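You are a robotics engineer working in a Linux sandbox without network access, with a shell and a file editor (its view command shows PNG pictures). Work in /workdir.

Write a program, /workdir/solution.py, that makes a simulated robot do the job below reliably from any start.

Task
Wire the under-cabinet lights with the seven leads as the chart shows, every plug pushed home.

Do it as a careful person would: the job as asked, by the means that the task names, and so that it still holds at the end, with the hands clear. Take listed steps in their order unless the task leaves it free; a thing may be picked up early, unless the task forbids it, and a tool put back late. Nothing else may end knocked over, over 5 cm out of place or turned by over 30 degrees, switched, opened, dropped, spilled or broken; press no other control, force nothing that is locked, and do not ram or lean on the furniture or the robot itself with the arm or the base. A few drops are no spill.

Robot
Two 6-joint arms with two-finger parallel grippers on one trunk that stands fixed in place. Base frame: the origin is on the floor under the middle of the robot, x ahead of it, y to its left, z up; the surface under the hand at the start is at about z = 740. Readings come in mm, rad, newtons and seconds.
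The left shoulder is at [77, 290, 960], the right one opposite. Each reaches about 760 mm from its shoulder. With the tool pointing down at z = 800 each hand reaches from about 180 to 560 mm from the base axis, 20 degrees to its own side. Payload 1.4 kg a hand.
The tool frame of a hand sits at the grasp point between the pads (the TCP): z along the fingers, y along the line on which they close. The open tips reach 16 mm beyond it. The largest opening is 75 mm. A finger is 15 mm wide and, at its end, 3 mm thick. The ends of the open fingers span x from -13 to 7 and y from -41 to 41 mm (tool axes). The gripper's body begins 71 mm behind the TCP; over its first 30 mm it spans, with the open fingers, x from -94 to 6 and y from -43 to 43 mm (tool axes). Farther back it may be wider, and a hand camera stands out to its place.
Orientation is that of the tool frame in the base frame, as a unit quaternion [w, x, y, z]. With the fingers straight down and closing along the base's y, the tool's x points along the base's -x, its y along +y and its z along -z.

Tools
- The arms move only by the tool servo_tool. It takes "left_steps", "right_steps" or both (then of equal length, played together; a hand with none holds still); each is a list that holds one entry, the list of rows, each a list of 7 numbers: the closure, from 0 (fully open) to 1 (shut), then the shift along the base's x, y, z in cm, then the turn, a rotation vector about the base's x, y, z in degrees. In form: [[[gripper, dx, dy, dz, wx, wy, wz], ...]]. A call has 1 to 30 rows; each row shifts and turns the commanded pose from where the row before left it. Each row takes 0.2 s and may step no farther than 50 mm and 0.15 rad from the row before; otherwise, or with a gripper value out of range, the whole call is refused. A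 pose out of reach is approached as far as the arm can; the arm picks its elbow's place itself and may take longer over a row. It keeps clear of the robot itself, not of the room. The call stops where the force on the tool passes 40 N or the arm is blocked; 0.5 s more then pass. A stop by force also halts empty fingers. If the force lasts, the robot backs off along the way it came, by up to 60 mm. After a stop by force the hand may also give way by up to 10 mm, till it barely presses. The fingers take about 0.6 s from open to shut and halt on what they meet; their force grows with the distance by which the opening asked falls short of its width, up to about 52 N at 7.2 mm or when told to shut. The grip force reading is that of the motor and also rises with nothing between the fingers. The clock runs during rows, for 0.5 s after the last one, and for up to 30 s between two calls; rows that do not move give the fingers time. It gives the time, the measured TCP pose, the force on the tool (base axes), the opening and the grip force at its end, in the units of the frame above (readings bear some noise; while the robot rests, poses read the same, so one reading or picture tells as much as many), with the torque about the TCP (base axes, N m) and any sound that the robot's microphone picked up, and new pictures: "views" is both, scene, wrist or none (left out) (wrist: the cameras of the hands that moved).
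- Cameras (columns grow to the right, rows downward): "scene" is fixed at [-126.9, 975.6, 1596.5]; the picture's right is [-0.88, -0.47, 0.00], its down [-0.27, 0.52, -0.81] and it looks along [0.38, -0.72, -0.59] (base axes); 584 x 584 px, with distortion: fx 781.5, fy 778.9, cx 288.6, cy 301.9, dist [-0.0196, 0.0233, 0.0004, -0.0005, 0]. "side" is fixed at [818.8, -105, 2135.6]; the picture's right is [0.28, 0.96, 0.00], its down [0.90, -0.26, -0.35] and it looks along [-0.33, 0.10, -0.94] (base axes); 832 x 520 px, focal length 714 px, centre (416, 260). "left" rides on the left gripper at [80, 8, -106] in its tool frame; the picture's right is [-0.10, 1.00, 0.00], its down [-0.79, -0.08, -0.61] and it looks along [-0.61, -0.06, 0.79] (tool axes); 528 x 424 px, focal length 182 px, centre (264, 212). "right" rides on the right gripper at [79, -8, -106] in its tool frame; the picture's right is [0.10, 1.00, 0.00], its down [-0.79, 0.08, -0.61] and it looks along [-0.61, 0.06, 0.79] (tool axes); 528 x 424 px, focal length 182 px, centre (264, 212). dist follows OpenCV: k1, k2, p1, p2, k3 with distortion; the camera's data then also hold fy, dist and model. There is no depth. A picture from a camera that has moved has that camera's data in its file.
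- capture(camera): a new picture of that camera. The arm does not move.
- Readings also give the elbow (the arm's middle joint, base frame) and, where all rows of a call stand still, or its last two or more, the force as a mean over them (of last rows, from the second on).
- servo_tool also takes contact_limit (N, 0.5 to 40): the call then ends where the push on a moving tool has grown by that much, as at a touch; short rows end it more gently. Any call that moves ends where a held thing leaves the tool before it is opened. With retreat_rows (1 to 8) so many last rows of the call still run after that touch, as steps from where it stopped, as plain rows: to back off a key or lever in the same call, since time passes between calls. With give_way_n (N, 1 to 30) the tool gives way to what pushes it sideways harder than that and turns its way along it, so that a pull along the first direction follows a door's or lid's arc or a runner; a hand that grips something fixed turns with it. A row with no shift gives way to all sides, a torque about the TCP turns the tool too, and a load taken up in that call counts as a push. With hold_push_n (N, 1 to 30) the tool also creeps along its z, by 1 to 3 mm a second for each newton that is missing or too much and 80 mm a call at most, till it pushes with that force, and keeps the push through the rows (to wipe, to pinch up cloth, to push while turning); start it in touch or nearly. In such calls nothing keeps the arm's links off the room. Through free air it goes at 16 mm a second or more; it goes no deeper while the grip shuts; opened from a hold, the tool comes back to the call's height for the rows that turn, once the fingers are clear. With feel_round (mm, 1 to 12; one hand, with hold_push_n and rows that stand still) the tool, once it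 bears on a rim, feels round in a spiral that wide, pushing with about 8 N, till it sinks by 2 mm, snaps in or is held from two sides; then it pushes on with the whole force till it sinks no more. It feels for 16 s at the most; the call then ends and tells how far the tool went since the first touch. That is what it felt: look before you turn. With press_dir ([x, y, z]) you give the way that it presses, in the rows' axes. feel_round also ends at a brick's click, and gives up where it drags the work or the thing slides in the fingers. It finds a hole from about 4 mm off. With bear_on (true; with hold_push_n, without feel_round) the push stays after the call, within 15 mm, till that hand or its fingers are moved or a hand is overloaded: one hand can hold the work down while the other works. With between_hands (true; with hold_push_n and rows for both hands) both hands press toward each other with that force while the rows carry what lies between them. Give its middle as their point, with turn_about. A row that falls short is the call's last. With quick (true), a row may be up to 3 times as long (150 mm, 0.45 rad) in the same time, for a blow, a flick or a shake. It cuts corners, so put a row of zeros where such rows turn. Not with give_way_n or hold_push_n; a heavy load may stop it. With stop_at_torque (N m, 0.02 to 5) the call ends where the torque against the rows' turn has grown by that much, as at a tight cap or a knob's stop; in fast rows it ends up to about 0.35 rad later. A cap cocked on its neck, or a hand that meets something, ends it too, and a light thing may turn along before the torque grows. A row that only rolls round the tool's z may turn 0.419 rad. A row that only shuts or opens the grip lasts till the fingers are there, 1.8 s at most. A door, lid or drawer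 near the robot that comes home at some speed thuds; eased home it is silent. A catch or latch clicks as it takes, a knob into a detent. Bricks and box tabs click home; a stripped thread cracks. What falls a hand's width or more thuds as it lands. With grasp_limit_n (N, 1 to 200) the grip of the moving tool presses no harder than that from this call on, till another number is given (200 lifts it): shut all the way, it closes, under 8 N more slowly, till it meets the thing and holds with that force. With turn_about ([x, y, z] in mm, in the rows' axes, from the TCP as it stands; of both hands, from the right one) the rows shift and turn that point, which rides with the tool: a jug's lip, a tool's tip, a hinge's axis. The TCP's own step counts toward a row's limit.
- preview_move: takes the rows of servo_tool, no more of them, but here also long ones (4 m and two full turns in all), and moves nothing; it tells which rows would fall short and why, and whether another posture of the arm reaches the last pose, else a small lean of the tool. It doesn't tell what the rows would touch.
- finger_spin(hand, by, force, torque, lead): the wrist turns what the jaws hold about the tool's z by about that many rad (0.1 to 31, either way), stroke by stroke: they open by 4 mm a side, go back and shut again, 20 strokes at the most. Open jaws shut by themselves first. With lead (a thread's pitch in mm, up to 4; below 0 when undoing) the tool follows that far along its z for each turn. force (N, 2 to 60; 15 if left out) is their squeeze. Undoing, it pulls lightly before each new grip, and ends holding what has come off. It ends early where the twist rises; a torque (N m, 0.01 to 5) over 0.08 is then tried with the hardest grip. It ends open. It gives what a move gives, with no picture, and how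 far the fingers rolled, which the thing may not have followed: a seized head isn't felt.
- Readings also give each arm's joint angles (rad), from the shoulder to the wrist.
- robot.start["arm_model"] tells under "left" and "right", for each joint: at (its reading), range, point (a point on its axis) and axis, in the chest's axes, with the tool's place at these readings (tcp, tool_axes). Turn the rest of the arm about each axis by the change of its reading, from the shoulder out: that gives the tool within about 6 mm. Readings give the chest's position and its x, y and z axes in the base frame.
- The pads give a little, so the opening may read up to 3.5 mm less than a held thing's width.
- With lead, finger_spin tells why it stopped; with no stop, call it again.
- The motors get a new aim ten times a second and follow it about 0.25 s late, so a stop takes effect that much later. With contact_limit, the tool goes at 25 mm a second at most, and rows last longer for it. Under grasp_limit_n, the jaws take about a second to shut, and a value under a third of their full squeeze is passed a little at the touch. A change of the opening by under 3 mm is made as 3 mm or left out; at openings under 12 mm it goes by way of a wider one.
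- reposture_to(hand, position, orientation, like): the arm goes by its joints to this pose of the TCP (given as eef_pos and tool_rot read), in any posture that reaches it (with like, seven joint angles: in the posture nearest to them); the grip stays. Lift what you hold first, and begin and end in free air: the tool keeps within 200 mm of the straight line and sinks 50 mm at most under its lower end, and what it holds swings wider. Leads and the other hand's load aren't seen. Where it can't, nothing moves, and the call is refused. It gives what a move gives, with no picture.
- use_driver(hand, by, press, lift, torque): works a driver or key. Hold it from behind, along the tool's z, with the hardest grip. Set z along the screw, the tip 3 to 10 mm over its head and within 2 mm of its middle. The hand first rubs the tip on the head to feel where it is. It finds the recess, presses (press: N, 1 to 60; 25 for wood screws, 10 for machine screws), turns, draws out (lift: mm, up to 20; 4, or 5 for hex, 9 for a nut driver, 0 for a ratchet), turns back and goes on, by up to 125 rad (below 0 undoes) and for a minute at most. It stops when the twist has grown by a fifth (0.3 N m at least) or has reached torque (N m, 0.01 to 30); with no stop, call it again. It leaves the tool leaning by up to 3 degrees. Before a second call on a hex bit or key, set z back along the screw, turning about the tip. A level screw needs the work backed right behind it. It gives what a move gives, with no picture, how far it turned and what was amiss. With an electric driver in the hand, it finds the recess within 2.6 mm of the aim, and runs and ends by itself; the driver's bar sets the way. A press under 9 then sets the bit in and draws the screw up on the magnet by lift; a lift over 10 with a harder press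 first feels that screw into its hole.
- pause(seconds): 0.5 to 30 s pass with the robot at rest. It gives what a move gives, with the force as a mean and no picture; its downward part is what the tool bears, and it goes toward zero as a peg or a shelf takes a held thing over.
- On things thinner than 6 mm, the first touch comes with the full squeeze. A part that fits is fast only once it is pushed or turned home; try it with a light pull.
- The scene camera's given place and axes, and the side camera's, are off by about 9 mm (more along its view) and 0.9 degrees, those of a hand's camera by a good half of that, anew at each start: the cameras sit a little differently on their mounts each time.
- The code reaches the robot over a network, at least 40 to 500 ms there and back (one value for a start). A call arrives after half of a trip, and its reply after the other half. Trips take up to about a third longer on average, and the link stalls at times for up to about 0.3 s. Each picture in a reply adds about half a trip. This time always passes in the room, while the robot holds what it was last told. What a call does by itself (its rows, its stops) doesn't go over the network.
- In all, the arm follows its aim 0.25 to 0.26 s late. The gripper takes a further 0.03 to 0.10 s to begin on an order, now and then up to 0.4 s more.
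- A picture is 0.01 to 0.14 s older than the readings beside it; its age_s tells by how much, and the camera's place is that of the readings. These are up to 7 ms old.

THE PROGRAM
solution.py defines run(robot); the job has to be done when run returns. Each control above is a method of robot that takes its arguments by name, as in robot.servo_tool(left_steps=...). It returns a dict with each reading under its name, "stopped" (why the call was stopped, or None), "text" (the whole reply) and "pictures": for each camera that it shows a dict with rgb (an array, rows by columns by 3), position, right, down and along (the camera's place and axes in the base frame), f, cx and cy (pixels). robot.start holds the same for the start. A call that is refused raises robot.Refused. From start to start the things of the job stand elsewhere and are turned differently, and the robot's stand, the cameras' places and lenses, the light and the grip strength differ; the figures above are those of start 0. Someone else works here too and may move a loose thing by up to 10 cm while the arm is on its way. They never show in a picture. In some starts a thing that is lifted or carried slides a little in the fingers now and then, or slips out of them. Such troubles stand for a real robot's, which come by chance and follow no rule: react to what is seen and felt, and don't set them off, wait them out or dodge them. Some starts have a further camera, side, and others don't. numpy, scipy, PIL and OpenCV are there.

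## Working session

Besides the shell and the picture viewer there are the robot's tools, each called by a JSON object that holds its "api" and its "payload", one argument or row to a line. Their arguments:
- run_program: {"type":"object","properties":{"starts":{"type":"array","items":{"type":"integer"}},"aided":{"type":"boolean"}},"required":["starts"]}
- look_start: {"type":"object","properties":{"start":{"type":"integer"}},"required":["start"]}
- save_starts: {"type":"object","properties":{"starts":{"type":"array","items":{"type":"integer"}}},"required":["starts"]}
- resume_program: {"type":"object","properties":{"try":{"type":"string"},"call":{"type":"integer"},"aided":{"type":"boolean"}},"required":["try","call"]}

Start 0 reads:
t: 0.0
left_eef_pos: [305.8, 132.4, 992.6]
left_tool_rot: [-0.001, 0.001, 1.0, -0.003]
left_contact_force: [-0.5, -0.3, -1.4]
left_ft_torque: [-0.02, -0.01, -0.01]
left_finger_gap: 74.9
left_grip_force: 0.1
left_joint angles: [0.522, 0.239, 0.0, 1.506, 1.393, 1.564, 0.52]
left_elbow: [131.9, 259.0, 1216.0]
right_eef_pos: [315.5, -110.7, 991.7]
right_tool_rot: [0.003, 0.001, 1.0, 0.005]
right_contact_force: [0.7, 0.1, 0.4]
right_ft_torque: [-0.02, -0.01, 0.03]
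right_finger_gap: 74.9
right_grip_force: 0.0
right_joint angles: [0.56, 0.311, 0.0, 1.417, 1.405, 1.566, 0.562]
right_elbow: [144.9, -246.0, 1210.8]
chest position: [0.1, -0.1, 960.1]
chest axes: [[1.0, 0.0, 0.0], [0.0, 1.0, 0.0], [0.0, 0.0, 1.0]]
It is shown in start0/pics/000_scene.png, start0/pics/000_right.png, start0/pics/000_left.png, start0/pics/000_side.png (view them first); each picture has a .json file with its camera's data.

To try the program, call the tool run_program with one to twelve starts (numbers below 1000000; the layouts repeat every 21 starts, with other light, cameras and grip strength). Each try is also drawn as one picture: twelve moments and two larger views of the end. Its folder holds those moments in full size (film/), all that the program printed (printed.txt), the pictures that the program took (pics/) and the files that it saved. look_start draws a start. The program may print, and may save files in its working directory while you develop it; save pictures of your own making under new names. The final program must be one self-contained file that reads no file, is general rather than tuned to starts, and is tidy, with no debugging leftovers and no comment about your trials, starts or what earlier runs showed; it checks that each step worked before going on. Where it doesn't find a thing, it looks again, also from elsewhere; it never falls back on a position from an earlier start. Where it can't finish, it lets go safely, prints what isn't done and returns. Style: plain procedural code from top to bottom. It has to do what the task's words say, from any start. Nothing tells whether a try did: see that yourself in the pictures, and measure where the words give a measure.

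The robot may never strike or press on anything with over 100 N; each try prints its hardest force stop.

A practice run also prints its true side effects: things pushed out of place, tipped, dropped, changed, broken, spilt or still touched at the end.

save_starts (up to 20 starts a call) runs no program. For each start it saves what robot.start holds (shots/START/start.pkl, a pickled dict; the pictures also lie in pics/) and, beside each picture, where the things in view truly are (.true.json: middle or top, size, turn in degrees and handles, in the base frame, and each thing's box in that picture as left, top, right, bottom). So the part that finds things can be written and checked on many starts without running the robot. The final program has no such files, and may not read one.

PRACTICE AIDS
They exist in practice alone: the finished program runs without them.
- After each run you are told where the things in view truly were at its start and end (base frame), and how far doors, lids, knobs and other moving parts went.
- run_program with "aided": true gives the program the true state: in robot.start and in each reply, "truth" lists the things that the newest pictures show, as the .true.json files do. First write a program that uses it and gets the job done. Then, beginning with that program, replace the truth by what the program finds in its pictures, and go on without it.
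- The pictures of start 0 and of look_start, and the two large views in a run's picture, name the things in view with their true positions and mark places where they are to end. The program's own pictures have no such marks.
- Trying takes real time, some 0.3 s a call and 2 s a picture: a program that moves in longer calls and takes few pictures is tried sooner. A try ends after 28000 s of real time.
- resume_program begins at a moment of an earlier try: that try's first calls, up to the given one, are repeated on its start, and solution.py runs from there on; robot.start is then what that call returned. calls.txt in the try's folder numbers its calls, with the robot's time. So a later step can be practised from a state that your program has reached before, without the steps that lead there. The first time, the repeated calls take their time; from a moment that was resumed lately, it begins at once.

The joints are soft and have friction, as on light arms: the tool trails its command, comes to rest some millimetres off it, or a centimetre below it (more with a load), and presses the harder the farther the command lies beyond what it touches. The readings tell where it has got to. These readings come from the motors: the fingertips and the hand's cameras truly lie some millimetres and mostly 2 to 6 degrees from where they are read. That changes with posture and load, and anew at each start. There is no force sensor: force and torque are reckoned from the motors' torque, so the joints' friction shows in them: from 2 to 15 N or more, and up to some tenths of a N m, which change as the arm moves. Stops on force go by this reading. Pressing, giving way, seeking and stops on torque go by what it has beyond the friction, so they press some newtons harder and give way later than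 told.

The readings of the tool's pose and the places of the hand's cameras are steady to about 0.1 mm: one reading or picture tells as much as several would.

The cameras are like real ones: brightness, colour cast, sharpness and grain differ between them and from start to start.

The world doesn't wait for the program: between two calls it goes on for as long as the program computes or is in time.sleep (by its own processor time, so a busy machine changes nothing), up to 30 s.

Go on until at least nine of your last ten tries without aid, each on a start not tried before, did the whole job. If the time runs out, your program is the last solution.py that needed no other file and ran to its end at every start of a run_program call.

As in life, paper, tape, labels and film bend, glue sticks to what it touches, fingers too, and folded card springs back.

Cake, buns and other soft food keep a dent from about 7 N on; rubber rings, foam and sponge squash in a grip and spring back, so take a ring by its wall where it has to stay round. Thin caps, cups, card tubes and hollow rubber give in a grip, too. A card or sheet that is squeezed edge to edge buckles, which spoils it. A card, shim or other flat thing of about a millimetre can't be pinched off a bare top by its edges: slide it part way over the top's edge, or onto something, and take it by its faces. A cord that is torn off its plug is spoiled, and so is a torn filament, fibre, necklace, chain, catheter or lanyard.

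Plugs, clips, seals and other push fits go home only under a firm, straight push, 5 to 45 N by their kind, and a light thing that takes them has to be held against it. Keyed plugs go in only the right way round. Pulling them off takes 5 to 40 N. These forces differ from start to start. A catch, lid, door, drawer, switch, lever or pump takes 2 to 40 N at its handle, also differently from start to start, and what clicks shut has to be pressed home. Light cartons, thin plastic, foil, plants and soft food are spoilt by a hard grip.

```bash
cd /workdir; ls -laR . | head -50; nproc; free -g; python3 -c "import numpy, scipy, cv2, PIL; print(numpy.__version__, scipy.__version__, cv2.__version__, PIL.__version__)"; pip list 2>/dev/null
```

```text
.:
total 16
drwxr-xr-x  4 agent agent 4096 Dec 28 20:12 .
drwxr-xr-x 22 root  root  4096 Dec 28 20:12 ..
drwxr-xr-x  2 agent agent 4096 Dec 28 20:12 pics
drwxr-xr-x  3 agent agent 4096 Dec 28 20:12 start0

./pics:
total 8
drwxr-xr-x 2 agent agent 4096 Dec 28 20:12 .
drwxr-xr-x 4 agent agent 4096 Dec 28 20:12 ..

./start0:
total 12
drwxr-xr-x 3 agent agent 4096 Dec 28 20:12 .
drwxr-xr-x 4 agent agent 4096 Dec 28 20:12 ..
drwxr-xr-x 2 agent agent 4096 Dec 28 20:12 pics

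./start0/pics:
total 1716
drwxr-xr-x 2 agent agent   4096 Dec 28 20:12 .
drwxr-xr-x 3 agent agent   4096 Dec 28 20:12 ..
-rw-r--r-- 1 agent agent    197 Jan  1  1970 000_left.json
-rw-r--r-- 1 agent agent 355783 Jan  1  1970 000_left.png
-rw-r--r-- 1 agent agent    194 Jan  1  1970 000_right.json
-rw-r--r-- 1 agent agent 284970 Jan  1  1970 000_right.png
-rw-r--r-- 1 agent agent    276 Jan  1  1970 000_scene.json
-rw-r--r-- 1 agent agent 471938 Jan  1  1970 000_scene.png
-rw-r--r-- 1 agent agent    195 Jan  1  1970 000_side.json
-rw-r--r-- 1 agent agent 613463 Jan  1  1970 000_side.png
2
               total        used        free      shared  buff/cache   available
Mem:               3           0           3           0           0           3
Swap:              0           0           0
2.3.5 1.16.1 4.12.0 12.3.0
```

View /workdir/start0/pics/000_scene.png

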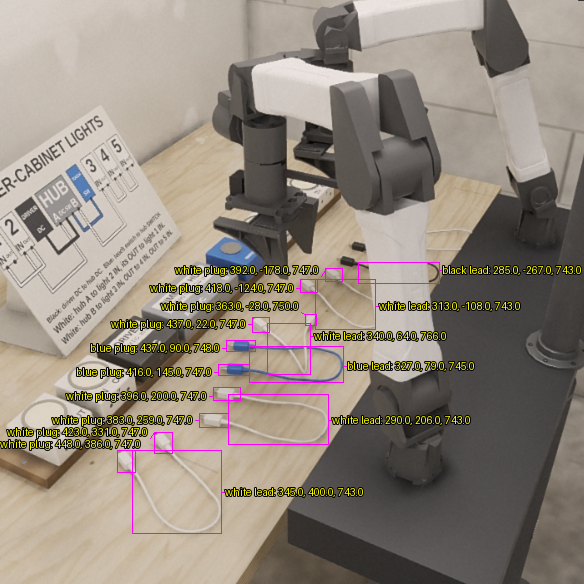

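View /workdir/start0/pics/000_side.png

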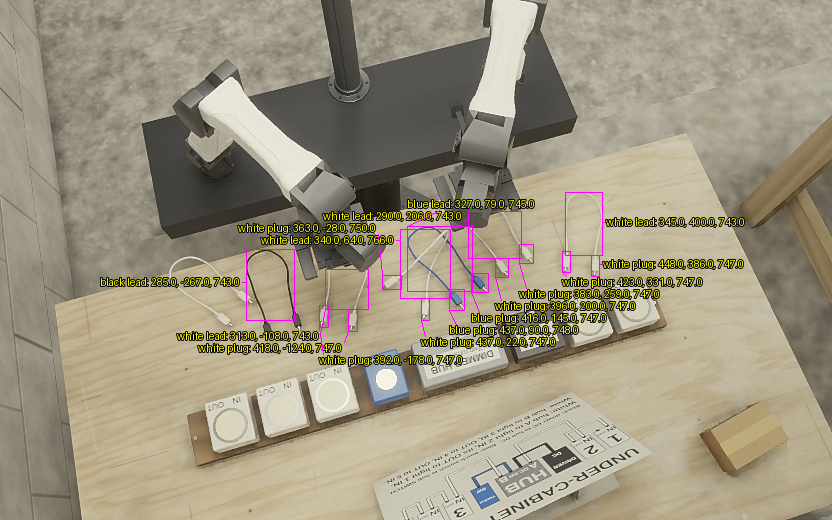

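View /workdir/start0/pics/000_left.png

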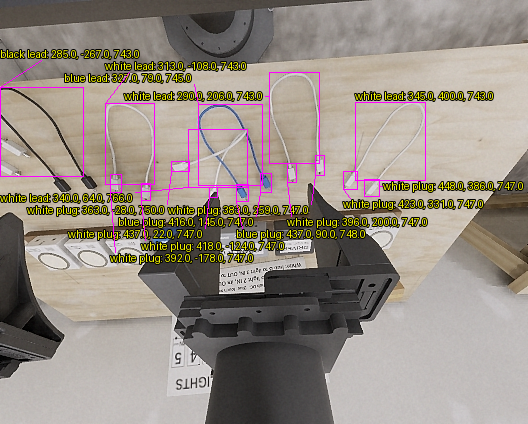

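View /workdir/start0/pics/000_right.png

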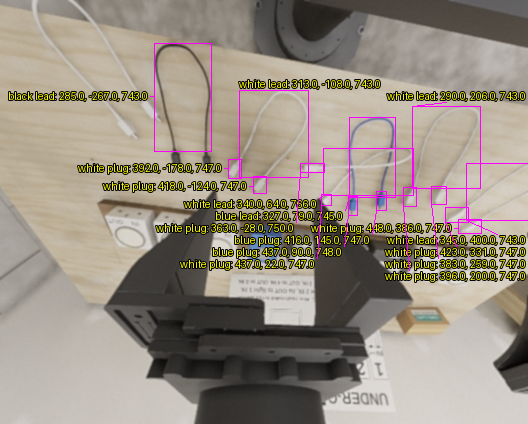

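{"api": "save_starts", "payload": {
  "starts": [0,1,2,3,4,5,6,7,8,9,10,11,12,13,14,15,16,17,18,19]
}}

```text
shots/0: start.pkl, pics/000_scene.true.json, pics/000_right.true.json, pics/000_left.true.json, pics/000_side.true.json
shots/1: start.pkl, pics/000_scene.true.json, pics/000_right.true.json, pics/000_left.true.json, pics/000_side.true.json
shots/2: start.pkl, pics/000_scene.true.json, pics/000_right.true.json, pics/000_left.true.json, pics/000_side.true.json
shots/3: start.pkl, pics/000_scene.true.json, pics/000_right.true.json, pics/000_left.true.json, pics/000_side.true.json
shots/4: start.pkl, pics/000_scene.true.json, pics/000_right.true.json, pics/000_left.true.json, pics/000_side.true.json
shots/5: start.pkl, pics/000_scene.true.json, pics/000_right.true.json, pics/000_left.true.json, pics/000_side.true.json
shots/6: start.pkl, pics/000_scene.true.json, pics/000_right.true.json, pics/000_left.true.json, pics/000_side.true.json
shots/7: start.pkl, pics/000_scene.true.json, pics/000_right.true.json, pics/000_left.true.json, pics/000_side.true.json
shots/8: start.pkl, pics/000_scene.true.json, pics/000_right.true.json, pics/000_left.true.json, pics/000_side.true.json
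shots/9: start.pkl, pics/000_scene.true.json, pics/000_right.true.json, pics/000_left.true.json, pics/000_side.true.json
shots/10: start.pkl, pics/000_scene.true.json, pics/000_right.true.json, pics/000_left.true.json, pics/000_side.true.json
shots/11: start.pkl, pics/000_scene.true.json, pics/000_right.true.json, pics/000_left.true.json, pics/000_side.true.json
shots/12: start.pkl, pics/000_scene.true.json, pics/000_right.true.json, pics/000_left.true.json, pics/000_side.true.json
shots/13: start.pkl, pics/000_scene.true.json, pics/000_right.true.json, pics/000_left.true.json, pics/000_side.true.json
shots/14: start.pkl, pics/000_scene.true.json, pics/000_right.true.json, pics/000_left.true.json, pics/000_side.true.json
shots/15: start.pkl, pics/000_scene.true.json, pics/000_right.true.json, pics/000_left.true.json, pics/000_side.true.json
shots/16: start.pkl, pics/000_scene.true.json, pics/000_right.true.json, pics/000_left.true.json, pics/000_side.true.json
shots/17: start.pkl, pics/000_scene.true.json, pics/000_right.true.json, pics/000_left.true.json, pics/000_side.true.json
shots/18: start.pkl, pics/000_scene.true.json, pics/000_right.true.json, pics/000_left.true.json, pics/000_side.true.json
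shots/19: start.pkl, pics/000_scene.true.json, pics/000_right.true.json, pics/000_left.true.json, pics/000_side.true.json
```

```bash
cd /workdir; cat start0/pics/*.json; ls shots shots/0 shots/0/*; which gcc g++ cc; python3 --version; python3 -c "import matplotlib" ; python3 -c "import torch"; python3 -c "import sklearn"; python3 -c "import mujoco"; python3 -c "import numba"; python3 -c "import skimage"
```

```text
{"position": [225.7, 141.1, 1098.8], "right": [0.0985, 0.9951, -0.0058], "down": [0.7875, -0.0744, 0.6117], "along": [0.6084, -0.0648, -0.791], "f": 181.8, "cx": 264.0, "cy": 212.0, "age_s": 0.112}{"position": [235.2, -119.2, 1097.9], "right": [-0.0951, 0.9954, 0.01], "down": [0.7839, 0.0687, 0.617], "along": [0.6136, 0.0665, -0.7868], "f": 181.8, "cx": 264.0, "cy": 212.0, "age_s": 0.091}{"position": [-126.9, 975.6, 1596.5], "right": [-0.8837, -0.4681, 0.0], "down": [-0.2748, 0.5188, -0.8095], "along": [0.379, -0.7153, -0.5871], "f": 781.5, "cx": 288.6, "cy": 301.9, "fy": 778.9, "dist": [-0.0196, 0.0233, 0.0004, -0.0005, 0], "model": "radial", "age_s": 0.118}{"position": [818.8, -105.0, 2135.6], "right": [0.2779, 0.9606, 0.0], "down": [0.901, -0.2606, -0.3469], "along": [-0.3332, 0.0964, -0.9379], "f": 714.3, "cx": 416.0, "cy": 260.0, "age_s": 0.107}shots/0/start.pkl

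shots:
0
1
10
11
12
13
14
15
16
17
18
19
2
3
4
5
6
7
8
9

shots/0:
pics
start.pkl

shots/0/pics:
000_left.json
000_left.png
000_left.true.json
000_right.json
000_right.png
000_right.true.json
000_scene.json
000_scene.png
000_scene.true.json
000_side.json
000_side.png
000_side.true.json
Python 3.13.15which: no gcc in (/usr/local/sbin:/usr/local/bin:/usr/sbin:/usr/bin:/sbin:/bin)
which: no g++ in (/usr/local/sbin:/usr/local/bin:/usr/sbin:/usr/bin:/sbin:/bin)
which: no cc in (/usr/local/sbin:/usr/local/bin:/usr/sbin:/usr/bin:/sbin:/bin)
Traceback (most recent call last):
  File "<string>", line 1, in <module>
    import matplotlib
ModuleNotFoundError: No module named 'matplotlib'
Traceback (most recent call last):
  File "<string>", line 1, in <module>
    import torch
ModuleNotFoundError: No module named 'torch'
Traceback (most recent call last):
  File "<string>", line 1, in <module>
    import sklearn
ModuleNotFoundError: No module named 'sklearn'
Traceback (most recent call last):
  File "<string>", line 1, in <module>
    import numba
ModuleNotFoundError: No module named 'numba'
Traceback (most recent call last):
  File "<string>", line 1, in <module>
    import skimage
ModuleNotFoundError: No module named 'skimage'
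```

```bash
cd /workdir; python3 - <<'E'
import pickle, json, numpy as np
s=pickle.load(open('shots/0/start.pkl','rb'))
for k,v in s.items():
    if k=='pictures':
        for c,p in v.items(): print(c,{a:(b.shape if hasattr(b,'shape') and b.ndim==3 else b) for a,b in p.items()})
    else: print(k,v)
for c in ['scene','side','left','right']:
    print(c)
    print(open(f'shots/0/pics/000_{c}.true.json').read())
E
for i in $(seq 0 19); do ls shots/$i/pics | grep -c side; done | tr '\n' ' '
```

```text
stopped None
text t: 0.0
left_eef_pos: [305.8, 132.4, 992.6]
left_tool_rot: [-0.001, 0.001, 1.0, -0.003]
left_contact_force: [-0.5, -0.3, -1.4]
left_ft_torque: [-0.02, -0.01, -0.01]
left_finger_gap: 74.9
left_grip_force: 0.1
left_joint angles: [0.522, 0.239, 0.0, 1.506, 1.393, 1.564, 0.52]
left_elbow: [131.9, 259.0, 1216.0]
right_eef_pos: [315.5, -110.7, 991.7]
right_tool_rot: [0.003, 0.001, 1.0, 0.005]
right_contact_force: [0.7, 0.1, 0.4]
right_ft_torque: [-0.02, -0.01, 0.03]
right_finger_gap: 74.9
right_grip_force: 0.0
right_joint angles: [0.56, 0.311, 0.0, 1.417, 1.405, 1.566, 0.562]
right_elbow: [144.9, -246.0, 1210.8]
chest position: [0.1, -0.1, 960.1]
chest axes: [[1.0, 0.0, 0.0], [0.0, 1.0, 0.0], [0.0, 0.0, 1.0]]
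t 0.0
left_eef_pos [305.8, 132.4, 992.6]
left_tool_rot [-0.001, 0.001, 1.0, -0.003]
left_contact_force [-0.5, -0.3, -1.4]
left_ft_torque [-0.02, -0.01, -0.01]
left_finger_gap 74.9
left_grip_force 0.1
left_joint angles [0.522, 0.239, 0.0, 1.506, 1.393, 1.564, 0.52]
left_elbow [131.9, 259.0, 1216.0]
right_eef_pos [315.5, -110.7, 991.7]
right_tool_rot [0.003, 0.001, 1.0, 0.005]
right_contact_force [0.7, 0.1, 0.4]
right_ft_torque [-0.02, -0.01, 0.03]
right_finger_gap 74.9
right_grip_force 0.0
right_joint angles [0.56, 0.311, 0.0, 1.417, 1.405, 1.566, 0.562]
right_elbow [144.9, -246.0, 1210.8]
chest position [0.1, -0.1, 960.1]
chest axes [[1.0, 0.0, 0.0], [0.0, 1.0, 0.0], [0.0, 0.0, 1.0]]
scene {'position': array([-126.9,  975.6, 1596.5]), 'right': array([-0.8837, -0.4681,  0.    ]), 'down': array([-0.2748,  0.5188, -0.8095]), 'along': array([ 0.379 , -0.7153, -0.5871]), 'f': 781.5, 'cx': 288.6, 'cy': 301.9, 'fy': 778.9, 'dist': array([-0.0196,  0.0233,  0.0004, -0.0005,  0.    ]), 'model': 'radial', 'age_s': 0.118, 'rgb': (584, 584, 3)}
right {'position': array([ 235.2, -119.2, 1097.9]), 'right': array([-0.0951,  0.9954,  0.01  ]), 'down': array([0.7839, 0.0687, 0.617 ]), 'along': array([ 0.6136,  0.0665, -0.7868]), 'f': 181.8, 'cx': 264.0, 'cy': 212.0, 'age_s': 0.091, 'rgb': (424, 528, 3)}
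left {'position': array([ 225.7,  141.1, 1098.8]), 'right': array([ 0.0985,  0.9951, -0.0058]), 'down': array([ 0.7875, -0.0744,  0.6117]), 'along': array([ 0.6084, -0.0648, -0.791 ]), 'f': 181.8, 'cx': 264.0, 'cy': 212.0, 'age_s': 0.112, 'rgb': (424, 528, 3)}
side {'position': array([ 818.8, -105. , 2135.6]), 'right': array([0.2779, 0.9606, 0.    ]), 'down': array([ 0.901 , -0.2606, -0.3469]), 'along': array([-0.3332,  0.0964, -0.9379]), 'f': 714.3, 'cx': 416.0, 'cy': 260.0, 'age_s': 0.107, 'rgb': (520, 832, 3)}
arm_model {'left': {'at': [0.52168, 0.23946, 0.0, 1.50692, 1.39347, 1.56416, 0.52046], 'range': [[-2.58309, 3.01942], [-1.53589, 2.05949], [0.0, 0.0], [0.03491, 3.05433], [-1.53589, 1.53589], [0.03491, 3.10669], [-2.05949, 2.05949]], 'point': [[60.0, 300.0, -40.9], [77.3, 290.0, 0.0], [77.3, 290.0, 0.0], [131.6, 258.8, 256.5], [349.8, 133.4, 272.7], [384.2, 113.6, 198.8], [349.9, 133.1, 163.4]], 'axis': [[0.0, 0.0, -1.0], [0.4983, 0.867, 0.0], [0.0, 0.0, 0.0], [0.4983, 0.867, 0.0], [0.4983, 0.867, 0.0], [0.867, -0.4983, 0.0016], [0.0018, 0.0065, 1.0]], 'slides': [False, False, False, False, False, False, False], 'tcp': [305.7, 132.3, 32.5], 'tool_axes': [[-1.0, 0.0012, 0.0018], [0.0012, 1.0, -0.0065], [-0.0018, -0.0065, -1.0]]}, 'right': {'at': [0.56077, 0.31084, 0.0, 1.41668, 1.40499, 1.56486, 0.56269], 'range': [[-2.58309, 3.01942], [-1.53589, 2.05949], [0.0, 0.0], [0.03491, 3.05433], [-1.53589, 1.53589], [0.03491, 3.10669], [-2.05949, 2.05949]], 'point': [[60.0, -300.0, -40.9], [76.9, -289.3, 0.0], [76.9, -289.3, 0.0], [145.3, -246.4, 251.3], [358.2, -112.7, 272.4], [392.2, -91.4, 198.7], [358.9, -112.0, 163.1]], 'axis': [[0.0, 0.0, 1.0], [-0.5319, 0.8468, 0.0], [0.0, 0.0, 0.0], [-0.5319, 0.8468, 0.0], [-0.5319, 0.8468, 0.0], [-0.8468, -0.5319, -0.009], [0.0045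, 0.0098, -0.9999]], 'slides': [False, False, False, False, False, False, False], 'tcp': [315.5, -110.6, 31.9], 'tool_axes': [[-1.0, 0.0019, -0.0045], [0.0019, 1.0, 0.0098], [0.0045, 0.0098, -0.9999]]}}
scene
{"time_s": 0.0, "things": [{"name": "white lead", "centre": [345.0, 400.0, 743.0], "corners": [[306.0, 444.0, 742.0], [283.0, 400.0, 742.0], [404.0, 340.0, 747.0], [429.0, 395.0, 747.0]], "top_z": 747.0, "box": [132, 450, 221, 533]}, {"name": "white plug", "centre": [448.0, 386.0, 747.0], "size": [14.0, 14.0, 46.0], "yaw": -115.0, "tilt": 90, "foot_top_z": [740.0, 754.0], "box": [117, 450, 135, 472]}, {"name": "white plug", "centre": [423.0, 331.0, 747.0], "size": [14.0, 14.0, 46.0], "yaw": -115.0, "tilt": 90, "foot_top_z": [740.0, 754.0], "box": [154, 432, 172, 453]}, {"name": "white lead", "centre": [290.0, 206.0, 743.0], "corners": [[362.0, 254.0, 747.0], [232.0, 222.0, 742.0], [247.0, 163.0, 742.0], [376.0, 196.0, 747.0]], "top_z": 747.0, "box": [228, 394, 328, 444]}, {"name": "white plug", "centre": [383.0, 259.0, 747.0], "size": [14.0, 14.0, 46.0], "yaw": -77.0, "tilt": 90, "foot_top_z": [740.0, 754.0], "box": [199, 413, 228, 427]}, {"name": "white plug", "centre": [396.0, 200.0, 747.0], "size": [14.0, 14.0, 46.0], "yaw": -77.0, "tilt": 90, "foot_top_z": [740.0, 754.0], "box": [213, 387, 240, 400]}, {"name": "blue lead", "centre": [327.0, 79.0, 745.0], "corners": [[394.0, 137.0, 747.0], [265.0, 83.0, 742.0], [286.0, 30.0, 744.0], [415.0, 82.0, 749.0]], "top_z": 749.0, "box": [249, 346, 343, 382]}, {"name": "blue plug", "centre": [416.0, 145.0, 747.0], "size": [14.0, 14.0, 50.0], "yaw": -68.0, "tilt": 90, "foot_top_z": [740.0, 754.0], "box": [218, 364, 249, 375]}, {"name": "blue plug", "centre": [437.0, 90.0, 748.0], "size": [14.0, 14.0, 50.0], "yaw": -70.0, "tilt":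 87, "foot_top_z": [739.0, 756.0], "box": [226, 340, 255, 351]}, {"name": "white lead", "centre": [340.0, 64.0, 766.0], "corners": [[299.0, 116.0, 778.0], [299.0, 116.0, 778.0], [359.0, -9.0, 756.0], [418.0, 31.0, 747.0]], "top_z": 805.0, "box": [267, 323, 310, 374]}, {"name": "white plug", "centre": [437.0, 22.0, 747.0], "size": [14.0, 14.0, 46.0], "yaw": -15.0, "tilt": 90, "foot_top_z": [740.0, 754.0], "box": [252, 317, 269, 332]}, {"name": "white plug", "centre": [363.0, -28.0, 750.0], "size": [14.0, 14.0, 46.0], "yaw": -76.0, "tilt": 73, "foot_top_z": [737.0, 764.0], "box": [305, 314, 316, 325]}, {"name": "white lead", "centre": [313.0, -108.0, 743.0], "corners": [[277.0, -60.0, 742.0], [252.0, -115.0, 742.0], [374.0, -169.0, 747.0], [399.0, -115.0, 747.0]], "top_z": 747.0, "box": [315, 279, 375, 329]}, {"name": "white plug", "centre": [418.0, -124.0, 747.0], "size": [14.0, 14.0, 46.0], "yaw": -116.0, "tilt": 90, "foot_top_z": [740.0, 754.0], "box": [300, 279, 317, 292]}, {"name": "white plug", "centre": [392.0, -178.0, 747.0], "size": [14.0, 14.0, 46.0], "yaw": -115.0, "tilt": 90, "foot_top_z": [740.0, 754.0], "box": [325, 268, 342, 281]}, {"name": "black lead", "centre": [285.0, -267.0, 743.0], "corners": [[366.0, -234.0, 747.0], [225.0, -248.0, 742.0], [227.0, -298.0, 742.0], [369.0, -293.0, 747.0]], "top_z": 747.0, "box": [358, 262, 439, 283]}]}
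side
{"time_s": 0.0, "things": [{"name": "white lead", "centre": [345.0, 400.0, 743.0], "corners": [[306.0, 444.0, 742.0], [283.0, 400.0, 742.0], [404.0, 340.0, 747.0], [429.0, 395.0, 747.0]], "top_z": 747.0, "box": [565, 192, 602, 255]}, {"name": "white plug", "centre": [448.0, 386.0, 747.0], "size": [14.0, 14.0, 46.0], "yaw": -115.0, "tilt": 90, "foot_top_z": [740.0, 754.0], "box": [591, 255, 599, 276]}, {"name": "white plug", "centre": [423.0, 331.0, 747.0], "size": [14.0, 14.0, 46.0], "yaw": -115.0, "tilt": 90, "foot_top_z": [740.0, 754.0], "box": [562, 251, 570, 272]}, {"name": "white lead", "centre": [290.0, 206.0, 743.0], "corners": [[362.0, 254.0, 747.0], [232.0, 222.0, 742.0], [247.0, 163.0, 742.0], [376.0, 196.0, 747.0]], "top_z": 747.0, "box": [468, 211, 521, 258]}, {"name": "white plug", "centre": [383.0, 259.0, 747.0], "size": [14.0, 14.0, 46.0], "yaw": -77.0, "tilt": 90, "foot_top_z": [740.0, 754.0], "box": [519, 244, 533, 263]}, {"name": "white plug", "centre": [396.0, 200.0, 747.0], "size": [14.0, 14.0, 46.0], "yaw": -77.0, "tilt": 90, "foot_top_z": [740.0, 754.0], "box": [495, 258, 508, 277]}, {"name": "blue lead", "centre": [327.0, 79.0, 745.0], "corners": [[394.0, 137.0, 747.0], [265.0, 83.0, 742.0], [286.0, 30.0, 744.0], [415.0, 82.0, 749.0]], "top_z": 749.0, "box": [407, 226, 472, 291]}, {"name": "blue plug", "centre": [416.0, 145.0, 747.0], "size": [14.0, 14.0, 50.0], "yaw": -68.0, "tilt": 90, "foot_top_z": [740.0, 754.0], "box": [471, 273, 488, 292]}, {"name": "blue plug", "centre": [437.0, 90.0, 748.0], "size": [14.0, 14.0, 50.0], "yaw": -70.0, "tilt": 87, "foot_top_z": [739.0, 756.0], "box": [449, 289, 464, 310]}, {"name": "white lead", "centre": [340.0, 64.0, 766.0], "corners": [[299.0, 116.0, 778.0], [299.0, 116.0, 778.0], [359.0, -9.0, 756.0],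 [418.0, 31.0, 747.0]], "top_z": 805.0, "box": [400, 229, 450, 298]}, {"name": "white plug", "centre": [437.0, 22.0, 747.0], "size": [14.0, 14.0, 46.0], "yaw": -15.0, "tilt": 90, "foot_top_z": [740.0, 754.0], "box": [421, 298, 429, 320]}, {"name": "white plug", "centre": [363.0, -28.0, 750.0], "size": [14.0, 14.0, 46.0], "yaw": -76.0, "tilt": 73, "foot_top_z": [737.0, 764.0], "box": [382, 275, 401, 289]}, {"name": "white lead", "centre": [313.0, -108.0, 743.0], "corners": [[277.0, -60.0, 742.0], [252.0, -115.0, 742.0], [374.0, -169.0, 747.0], [399.0, -115.0, 747.0]], "top_z": 747.0, "box": [325, 269, 368, 309]}, {"name": "white plug", "centre": [418.0, -124.0, 747.0], "size": [14.0, 14.0, 46.0], "yaw": -116.0, "tilt": 90, "foot_top_z": [740.0, 754.0], "box": [348, 309, 357, 331]}, {"name": "white plug", "centre": [392.0, -178.0, 747.0], "size": [14.0, 14.0, 46.0], "yaw": -115.0, "tilt": 90, "foot_top_z": [740.0, 754.0], "box": [319, 305, 328, 327]}, {"name": "black lead", "centre": [285.0, -267.0, 743.0], "corners": [[366.0, -234.0, 747.0], [225.0, -248.0, 742.0], [227.0, -298.0, 742.0], [369.0, -293.0, 747.0]], "top_z": 747.0, "box": [246, 249, 294, 320]}]}
left
{"time_s": 0.0, "things": [{"name": "white lead", "centre": [345.0, 400.0, 743.0], "corners": [[306.0, 444.0, 742.0], [283.0, 400.0, 742.0], [404.0, 340.0, 747.0], [429.0, 395.0, 747.0]], "top_z": 747.0, "box": [355, 102, 425, 180]}, {"name": "white plug", "centre": [448.0, 386.0, 747.0], "size": [14.0, 14.0, 46.0], "yaw": -115.0, "tilt": 90, "foot_top_z": [740.0, 754.0], "box": [364, 179, 379, 196]}, {"name": "white plug", "centre": [423.0, 331.0, 747.0], "size": [14.0, 14.0, 46.0], "yaw": -115.0, "tilt": 90, "foot_top_z": [740.0, 754.0], "box": [343, 171, 357, 189]}, {"name": "white lead", "centre": [290.0, 206.0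, 743.0], "corners": [[362.0, 254.0, 747.0], [232.0, 222.0, 742.0], [247.0, 163.0, 742.0], [376.0, 196.0, 747.0]], "top_z": 747.0, "box": [269, 72, 319, 163]}, {"name": "white plug", "centre": [383.0, 259.0, 747.0], "size": [14.0, 14.0, 46.0], "yaw": -77.0, "tilt": 90, "foot_top_z": [740.0, 754.0], "box": [315, 155, 324, 175]}, {"name": "white plug", "centre": [396.0, 200.0, 747.0], "size": [14.0, 14.0, 46.0], "yaw": -77.0, "tilt": 90, "foot_top_z": [740.0, 754.0], "box": [287, 163, 296, 182]}, {"name": "blue lead", "centre": [327.0, 79.0, 745.0], "corners": [[394.0, 137.0, 747.0], [265.0, 83.0, 742.0], [286.0, 30.0, 744.0], [415.0, 82.0, 749.0]], "top_z": 749.0, "box": [198, 104, 262, 185]}, {"name": "blue plug", "centre": [416.0, 145.0, 747.0], "size": [14.0, 14.0, 50.0], "yaw": -68.0, "tilt": 90, "foot_top_z": [740.0, 754.0], "box": [260, 173, 271, 192]}, {"name": "blue plug", "centre": [437.0, 90.0, 748.0], "size": [14.0, 14.0, 50.0], "yaw": -70.0, "tilt": 87, "foot_top_z": [739.0, 756.0], "box": [236, 184, 248, 201]}, {"name": "white lead", "centre": [340.0, 64.0, 766.0], "corners": [[299.0, 116.0, 778.0], [299.0, 116.0, 778.0], [359.0, -9.0, 756.0], [418.0, 31.0, 747.0]], "top_z": 805.0, "box": [188, 129, 247, 187]}, {"name": "white plug", "centre": [437.0, 22.0, 747.0], "size": [14.0, 14.0, 46.0], "yaw": -15.0, "tilt": 90, "foot_top_z": [740.0, 754.0], "box": [209, 187, 217, 197]}, {"name": "white plug", "centre": [363.0, -28.0, 750.0], "size": [14.0, 14.0, 46.0], "yaw": -76.0, "tilt": 73, "foot_top_z": [737.0, 764.0], "box": [171, 161, 189, 171]}, {"name": "white lead", "centre": [313.0, -108.0, 743.0], "corners": [[277.0, -60.0, 742.0], [252.0, -115.0, 742.0], [374.0, -169.0, 747.0], [399.0, -115.0, 747.0]], "top_z": 747.0, "box": [105, 103, 154, 184]}, {"name":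 "white plug", "centre": [418.0, -124.0, 747.0], "size": [14.0, 14.0, 46.0], "yaw": -116.0, "tilt": 90, "foot_top_z": [740.0, 754.0], "box": [141, 183, 150, 200]}, {"name": "white plug", "centre": [392.0, -178.0, 747.0], "size": [14.0, 14.0, 46.0], "yaw": -115.0, "tilt": 90, "foot_top_z": [740.0, 754.0], "box": [110, 174, 121, 192]}, {"name": "black lead", "centre": [285.0, -267.0, 743.0], "corners": [[366.0, -234.0, 747.0], [225.0, -248.0, 742.0], [227.0, -298.0, 742.0], [369.0, -293.0, 747.0]], "top_z": 747.0, "box": [0, 87, 83, 176]}]}
right
{"time_s": 0.0, "things": [{"name": "white lead", "centre": [345.0, 400.0, 743.0], "corners": [[306.0, 444.0, 742.0], [283.0, 400.0, 742.0], [404.0, 340.0, 747.0], [429.0, 395.0, 747.0]], "top_z": 747.0, "box": [466, 163, 528, 220]}, {"name": "white plug", "centre": [448.0, 386.0, 747.0], "size": [14.0, 14.0, 46.0], "yaw": -115.0, "tilt": 90, "foot_top_z": [740.0, 754.0], "box": [458, 219, 481, 233]}, {"name": "white plug", "centre": [423.0, 331.0, 747.0], "size": [14.0, 14.0, 46.0], "yaw": -115.0, "tilt": 90, "foot_top_z": [740.0, 754.0], "box": [445, 207, 468, 222]}, {"name": "white lead", "centre": [290.0, 206.0, 743.0], "corners": [[362.0, 254.0, 747.0], [232.0, 222.0, 742.0], [247.0, 163.0, 742.0], [376.0, 196.0, 747.0]], "top_z": 747.0, "box": [412, 106, 480, 188]}, {"name": "white plug", "centre": [383.0, 259.0, 747.0], "size": [14.0, 14.0, 46.0], "yaw": -77.0, "tilt": 90, "foot_top_z": [740.0, 754.0], "box": [431, 186, 446, 204]}, {"name": "white plug", "centre": [396.0, 200.0, 747.0], "size": [14.0, 14.0, 46.0], "yaw": -77.0, "tilt": 90, "foot_top_z": [740.0, 754.0], "box": [403, 187, 416, 206]}, {"name": "blue lead", "centre": [327.0, 79.0, 745.0], "corners": [[394.0, 137.0, 747.0], [265.0, 83.0, 742.0], [286.0, 30.0, 744.0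], [415.0, 82.0, 749.0]], "top_z": 749.0, "box": [349, 117, 395, 197]}, {"name": "blue plug", "centre": [416.0, 145.0, 747.0], "size": [14.0, 14.0, 50.0], "yaw": -68.0, "tilt": 90, "foot_top_z": [740.0, 754.0], "box": [376, 191, 386, 210]}, {"name": "blue plug", "centre": [437.0, 90.0, 748.0], "size": [14.0, 14.0, 50.0], "yaw": -70.0, "tilt": 87, "foot_top_z": [739.0, 756.0], "box": [348, 196, 357, 215]}, {"name": "white lead", "centre": [340.0, 64.0, 766.0], "corners": [[299.0, 116.0, 778.0], [299.0, 116.0, 778.0], [359.0, -9.0, 756.0], [418.0, 31.0, 747.0]], "top_z": 805.0, "box": [323, 148, 413, 195]}, {"name": "white plug", "centre": [437.0, 22.0, 747.0], "size": [14.0, 14.0, 46.0], "yaw": -15.0, "tilt": 90, "foot_top_z": [740.0, 754.0], "box": [321, 194, 331, 205]}, {"name": "white plug", "centre": [363.0, -28.0, 750.0], "size": [14.0, 14.0, 46.0], "yaw": -76.0, "tilt": 73, "foot_top_z": [737.0, 764.0], "box": [300, 163, 324, 172]}, {"name": "white lead", "centre": [313.0, -108.0, 743.0], "corners": [[277.0, -60.0, 742.0], [252.0, -115.0, 742.0], [374.0, -169.0, 747.0], [399.0, -115.0, 747.0]], "top_z": 747.0, "box": [239, 90, 308, 177]}, {"name": "white plug", "centre": [418.0, -124.0, 747.0], "size": [14.0, 14.0, 46.0], "yaw": -116.0, "tilt": 90, "foot_top_z": [740.0, 754.0], "box": [253, 176, 266, 193]}, {"name": "white plug", "centre": [392.0, -178.0, 747.0], "size": [14.0, 14.0, 46.0], "yaw": -115.0, "tilt": 90, "foot_top_z": [740.0, 754.0], "box": [228, 159, 241, 178]}, {"name": "black lead", "centre": [285.0, -267.0, 743.0], "corners": [[366.0, -234.0, 747.0], [225.0, -248.0, 742.0], [227.0, -298.0, 742.0], [369.0, -293.0, 747.0]], "top_z": 747.0, "box": [154, 43, 211, 151]}]}
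3 3 3 3 3 3 3 3 3 3 3 3 3 3 3 3 3 3 3 3 
```

```bash
cd /workdir; mkdir -p v; python3 - <<'E'
import cv2, numpy as np
im=cv2.imread('shots/0/pics/000_scene.png')
cv2.imwrite('v/a.png',cv2.resize(im[80:520,0:380],None,fx=3,fy=3,interpolation=cv2.INTER_CUBIC))
im=cv2.imread('shots/0/pics/000_side.png')
cv2.imwrite('v/b.png',cv2.resize(im[170:520,150:700],None,fx=3,fy=3,interpolation=cv2.INTER_CUBIC))
E
```

```text
(no output)
```

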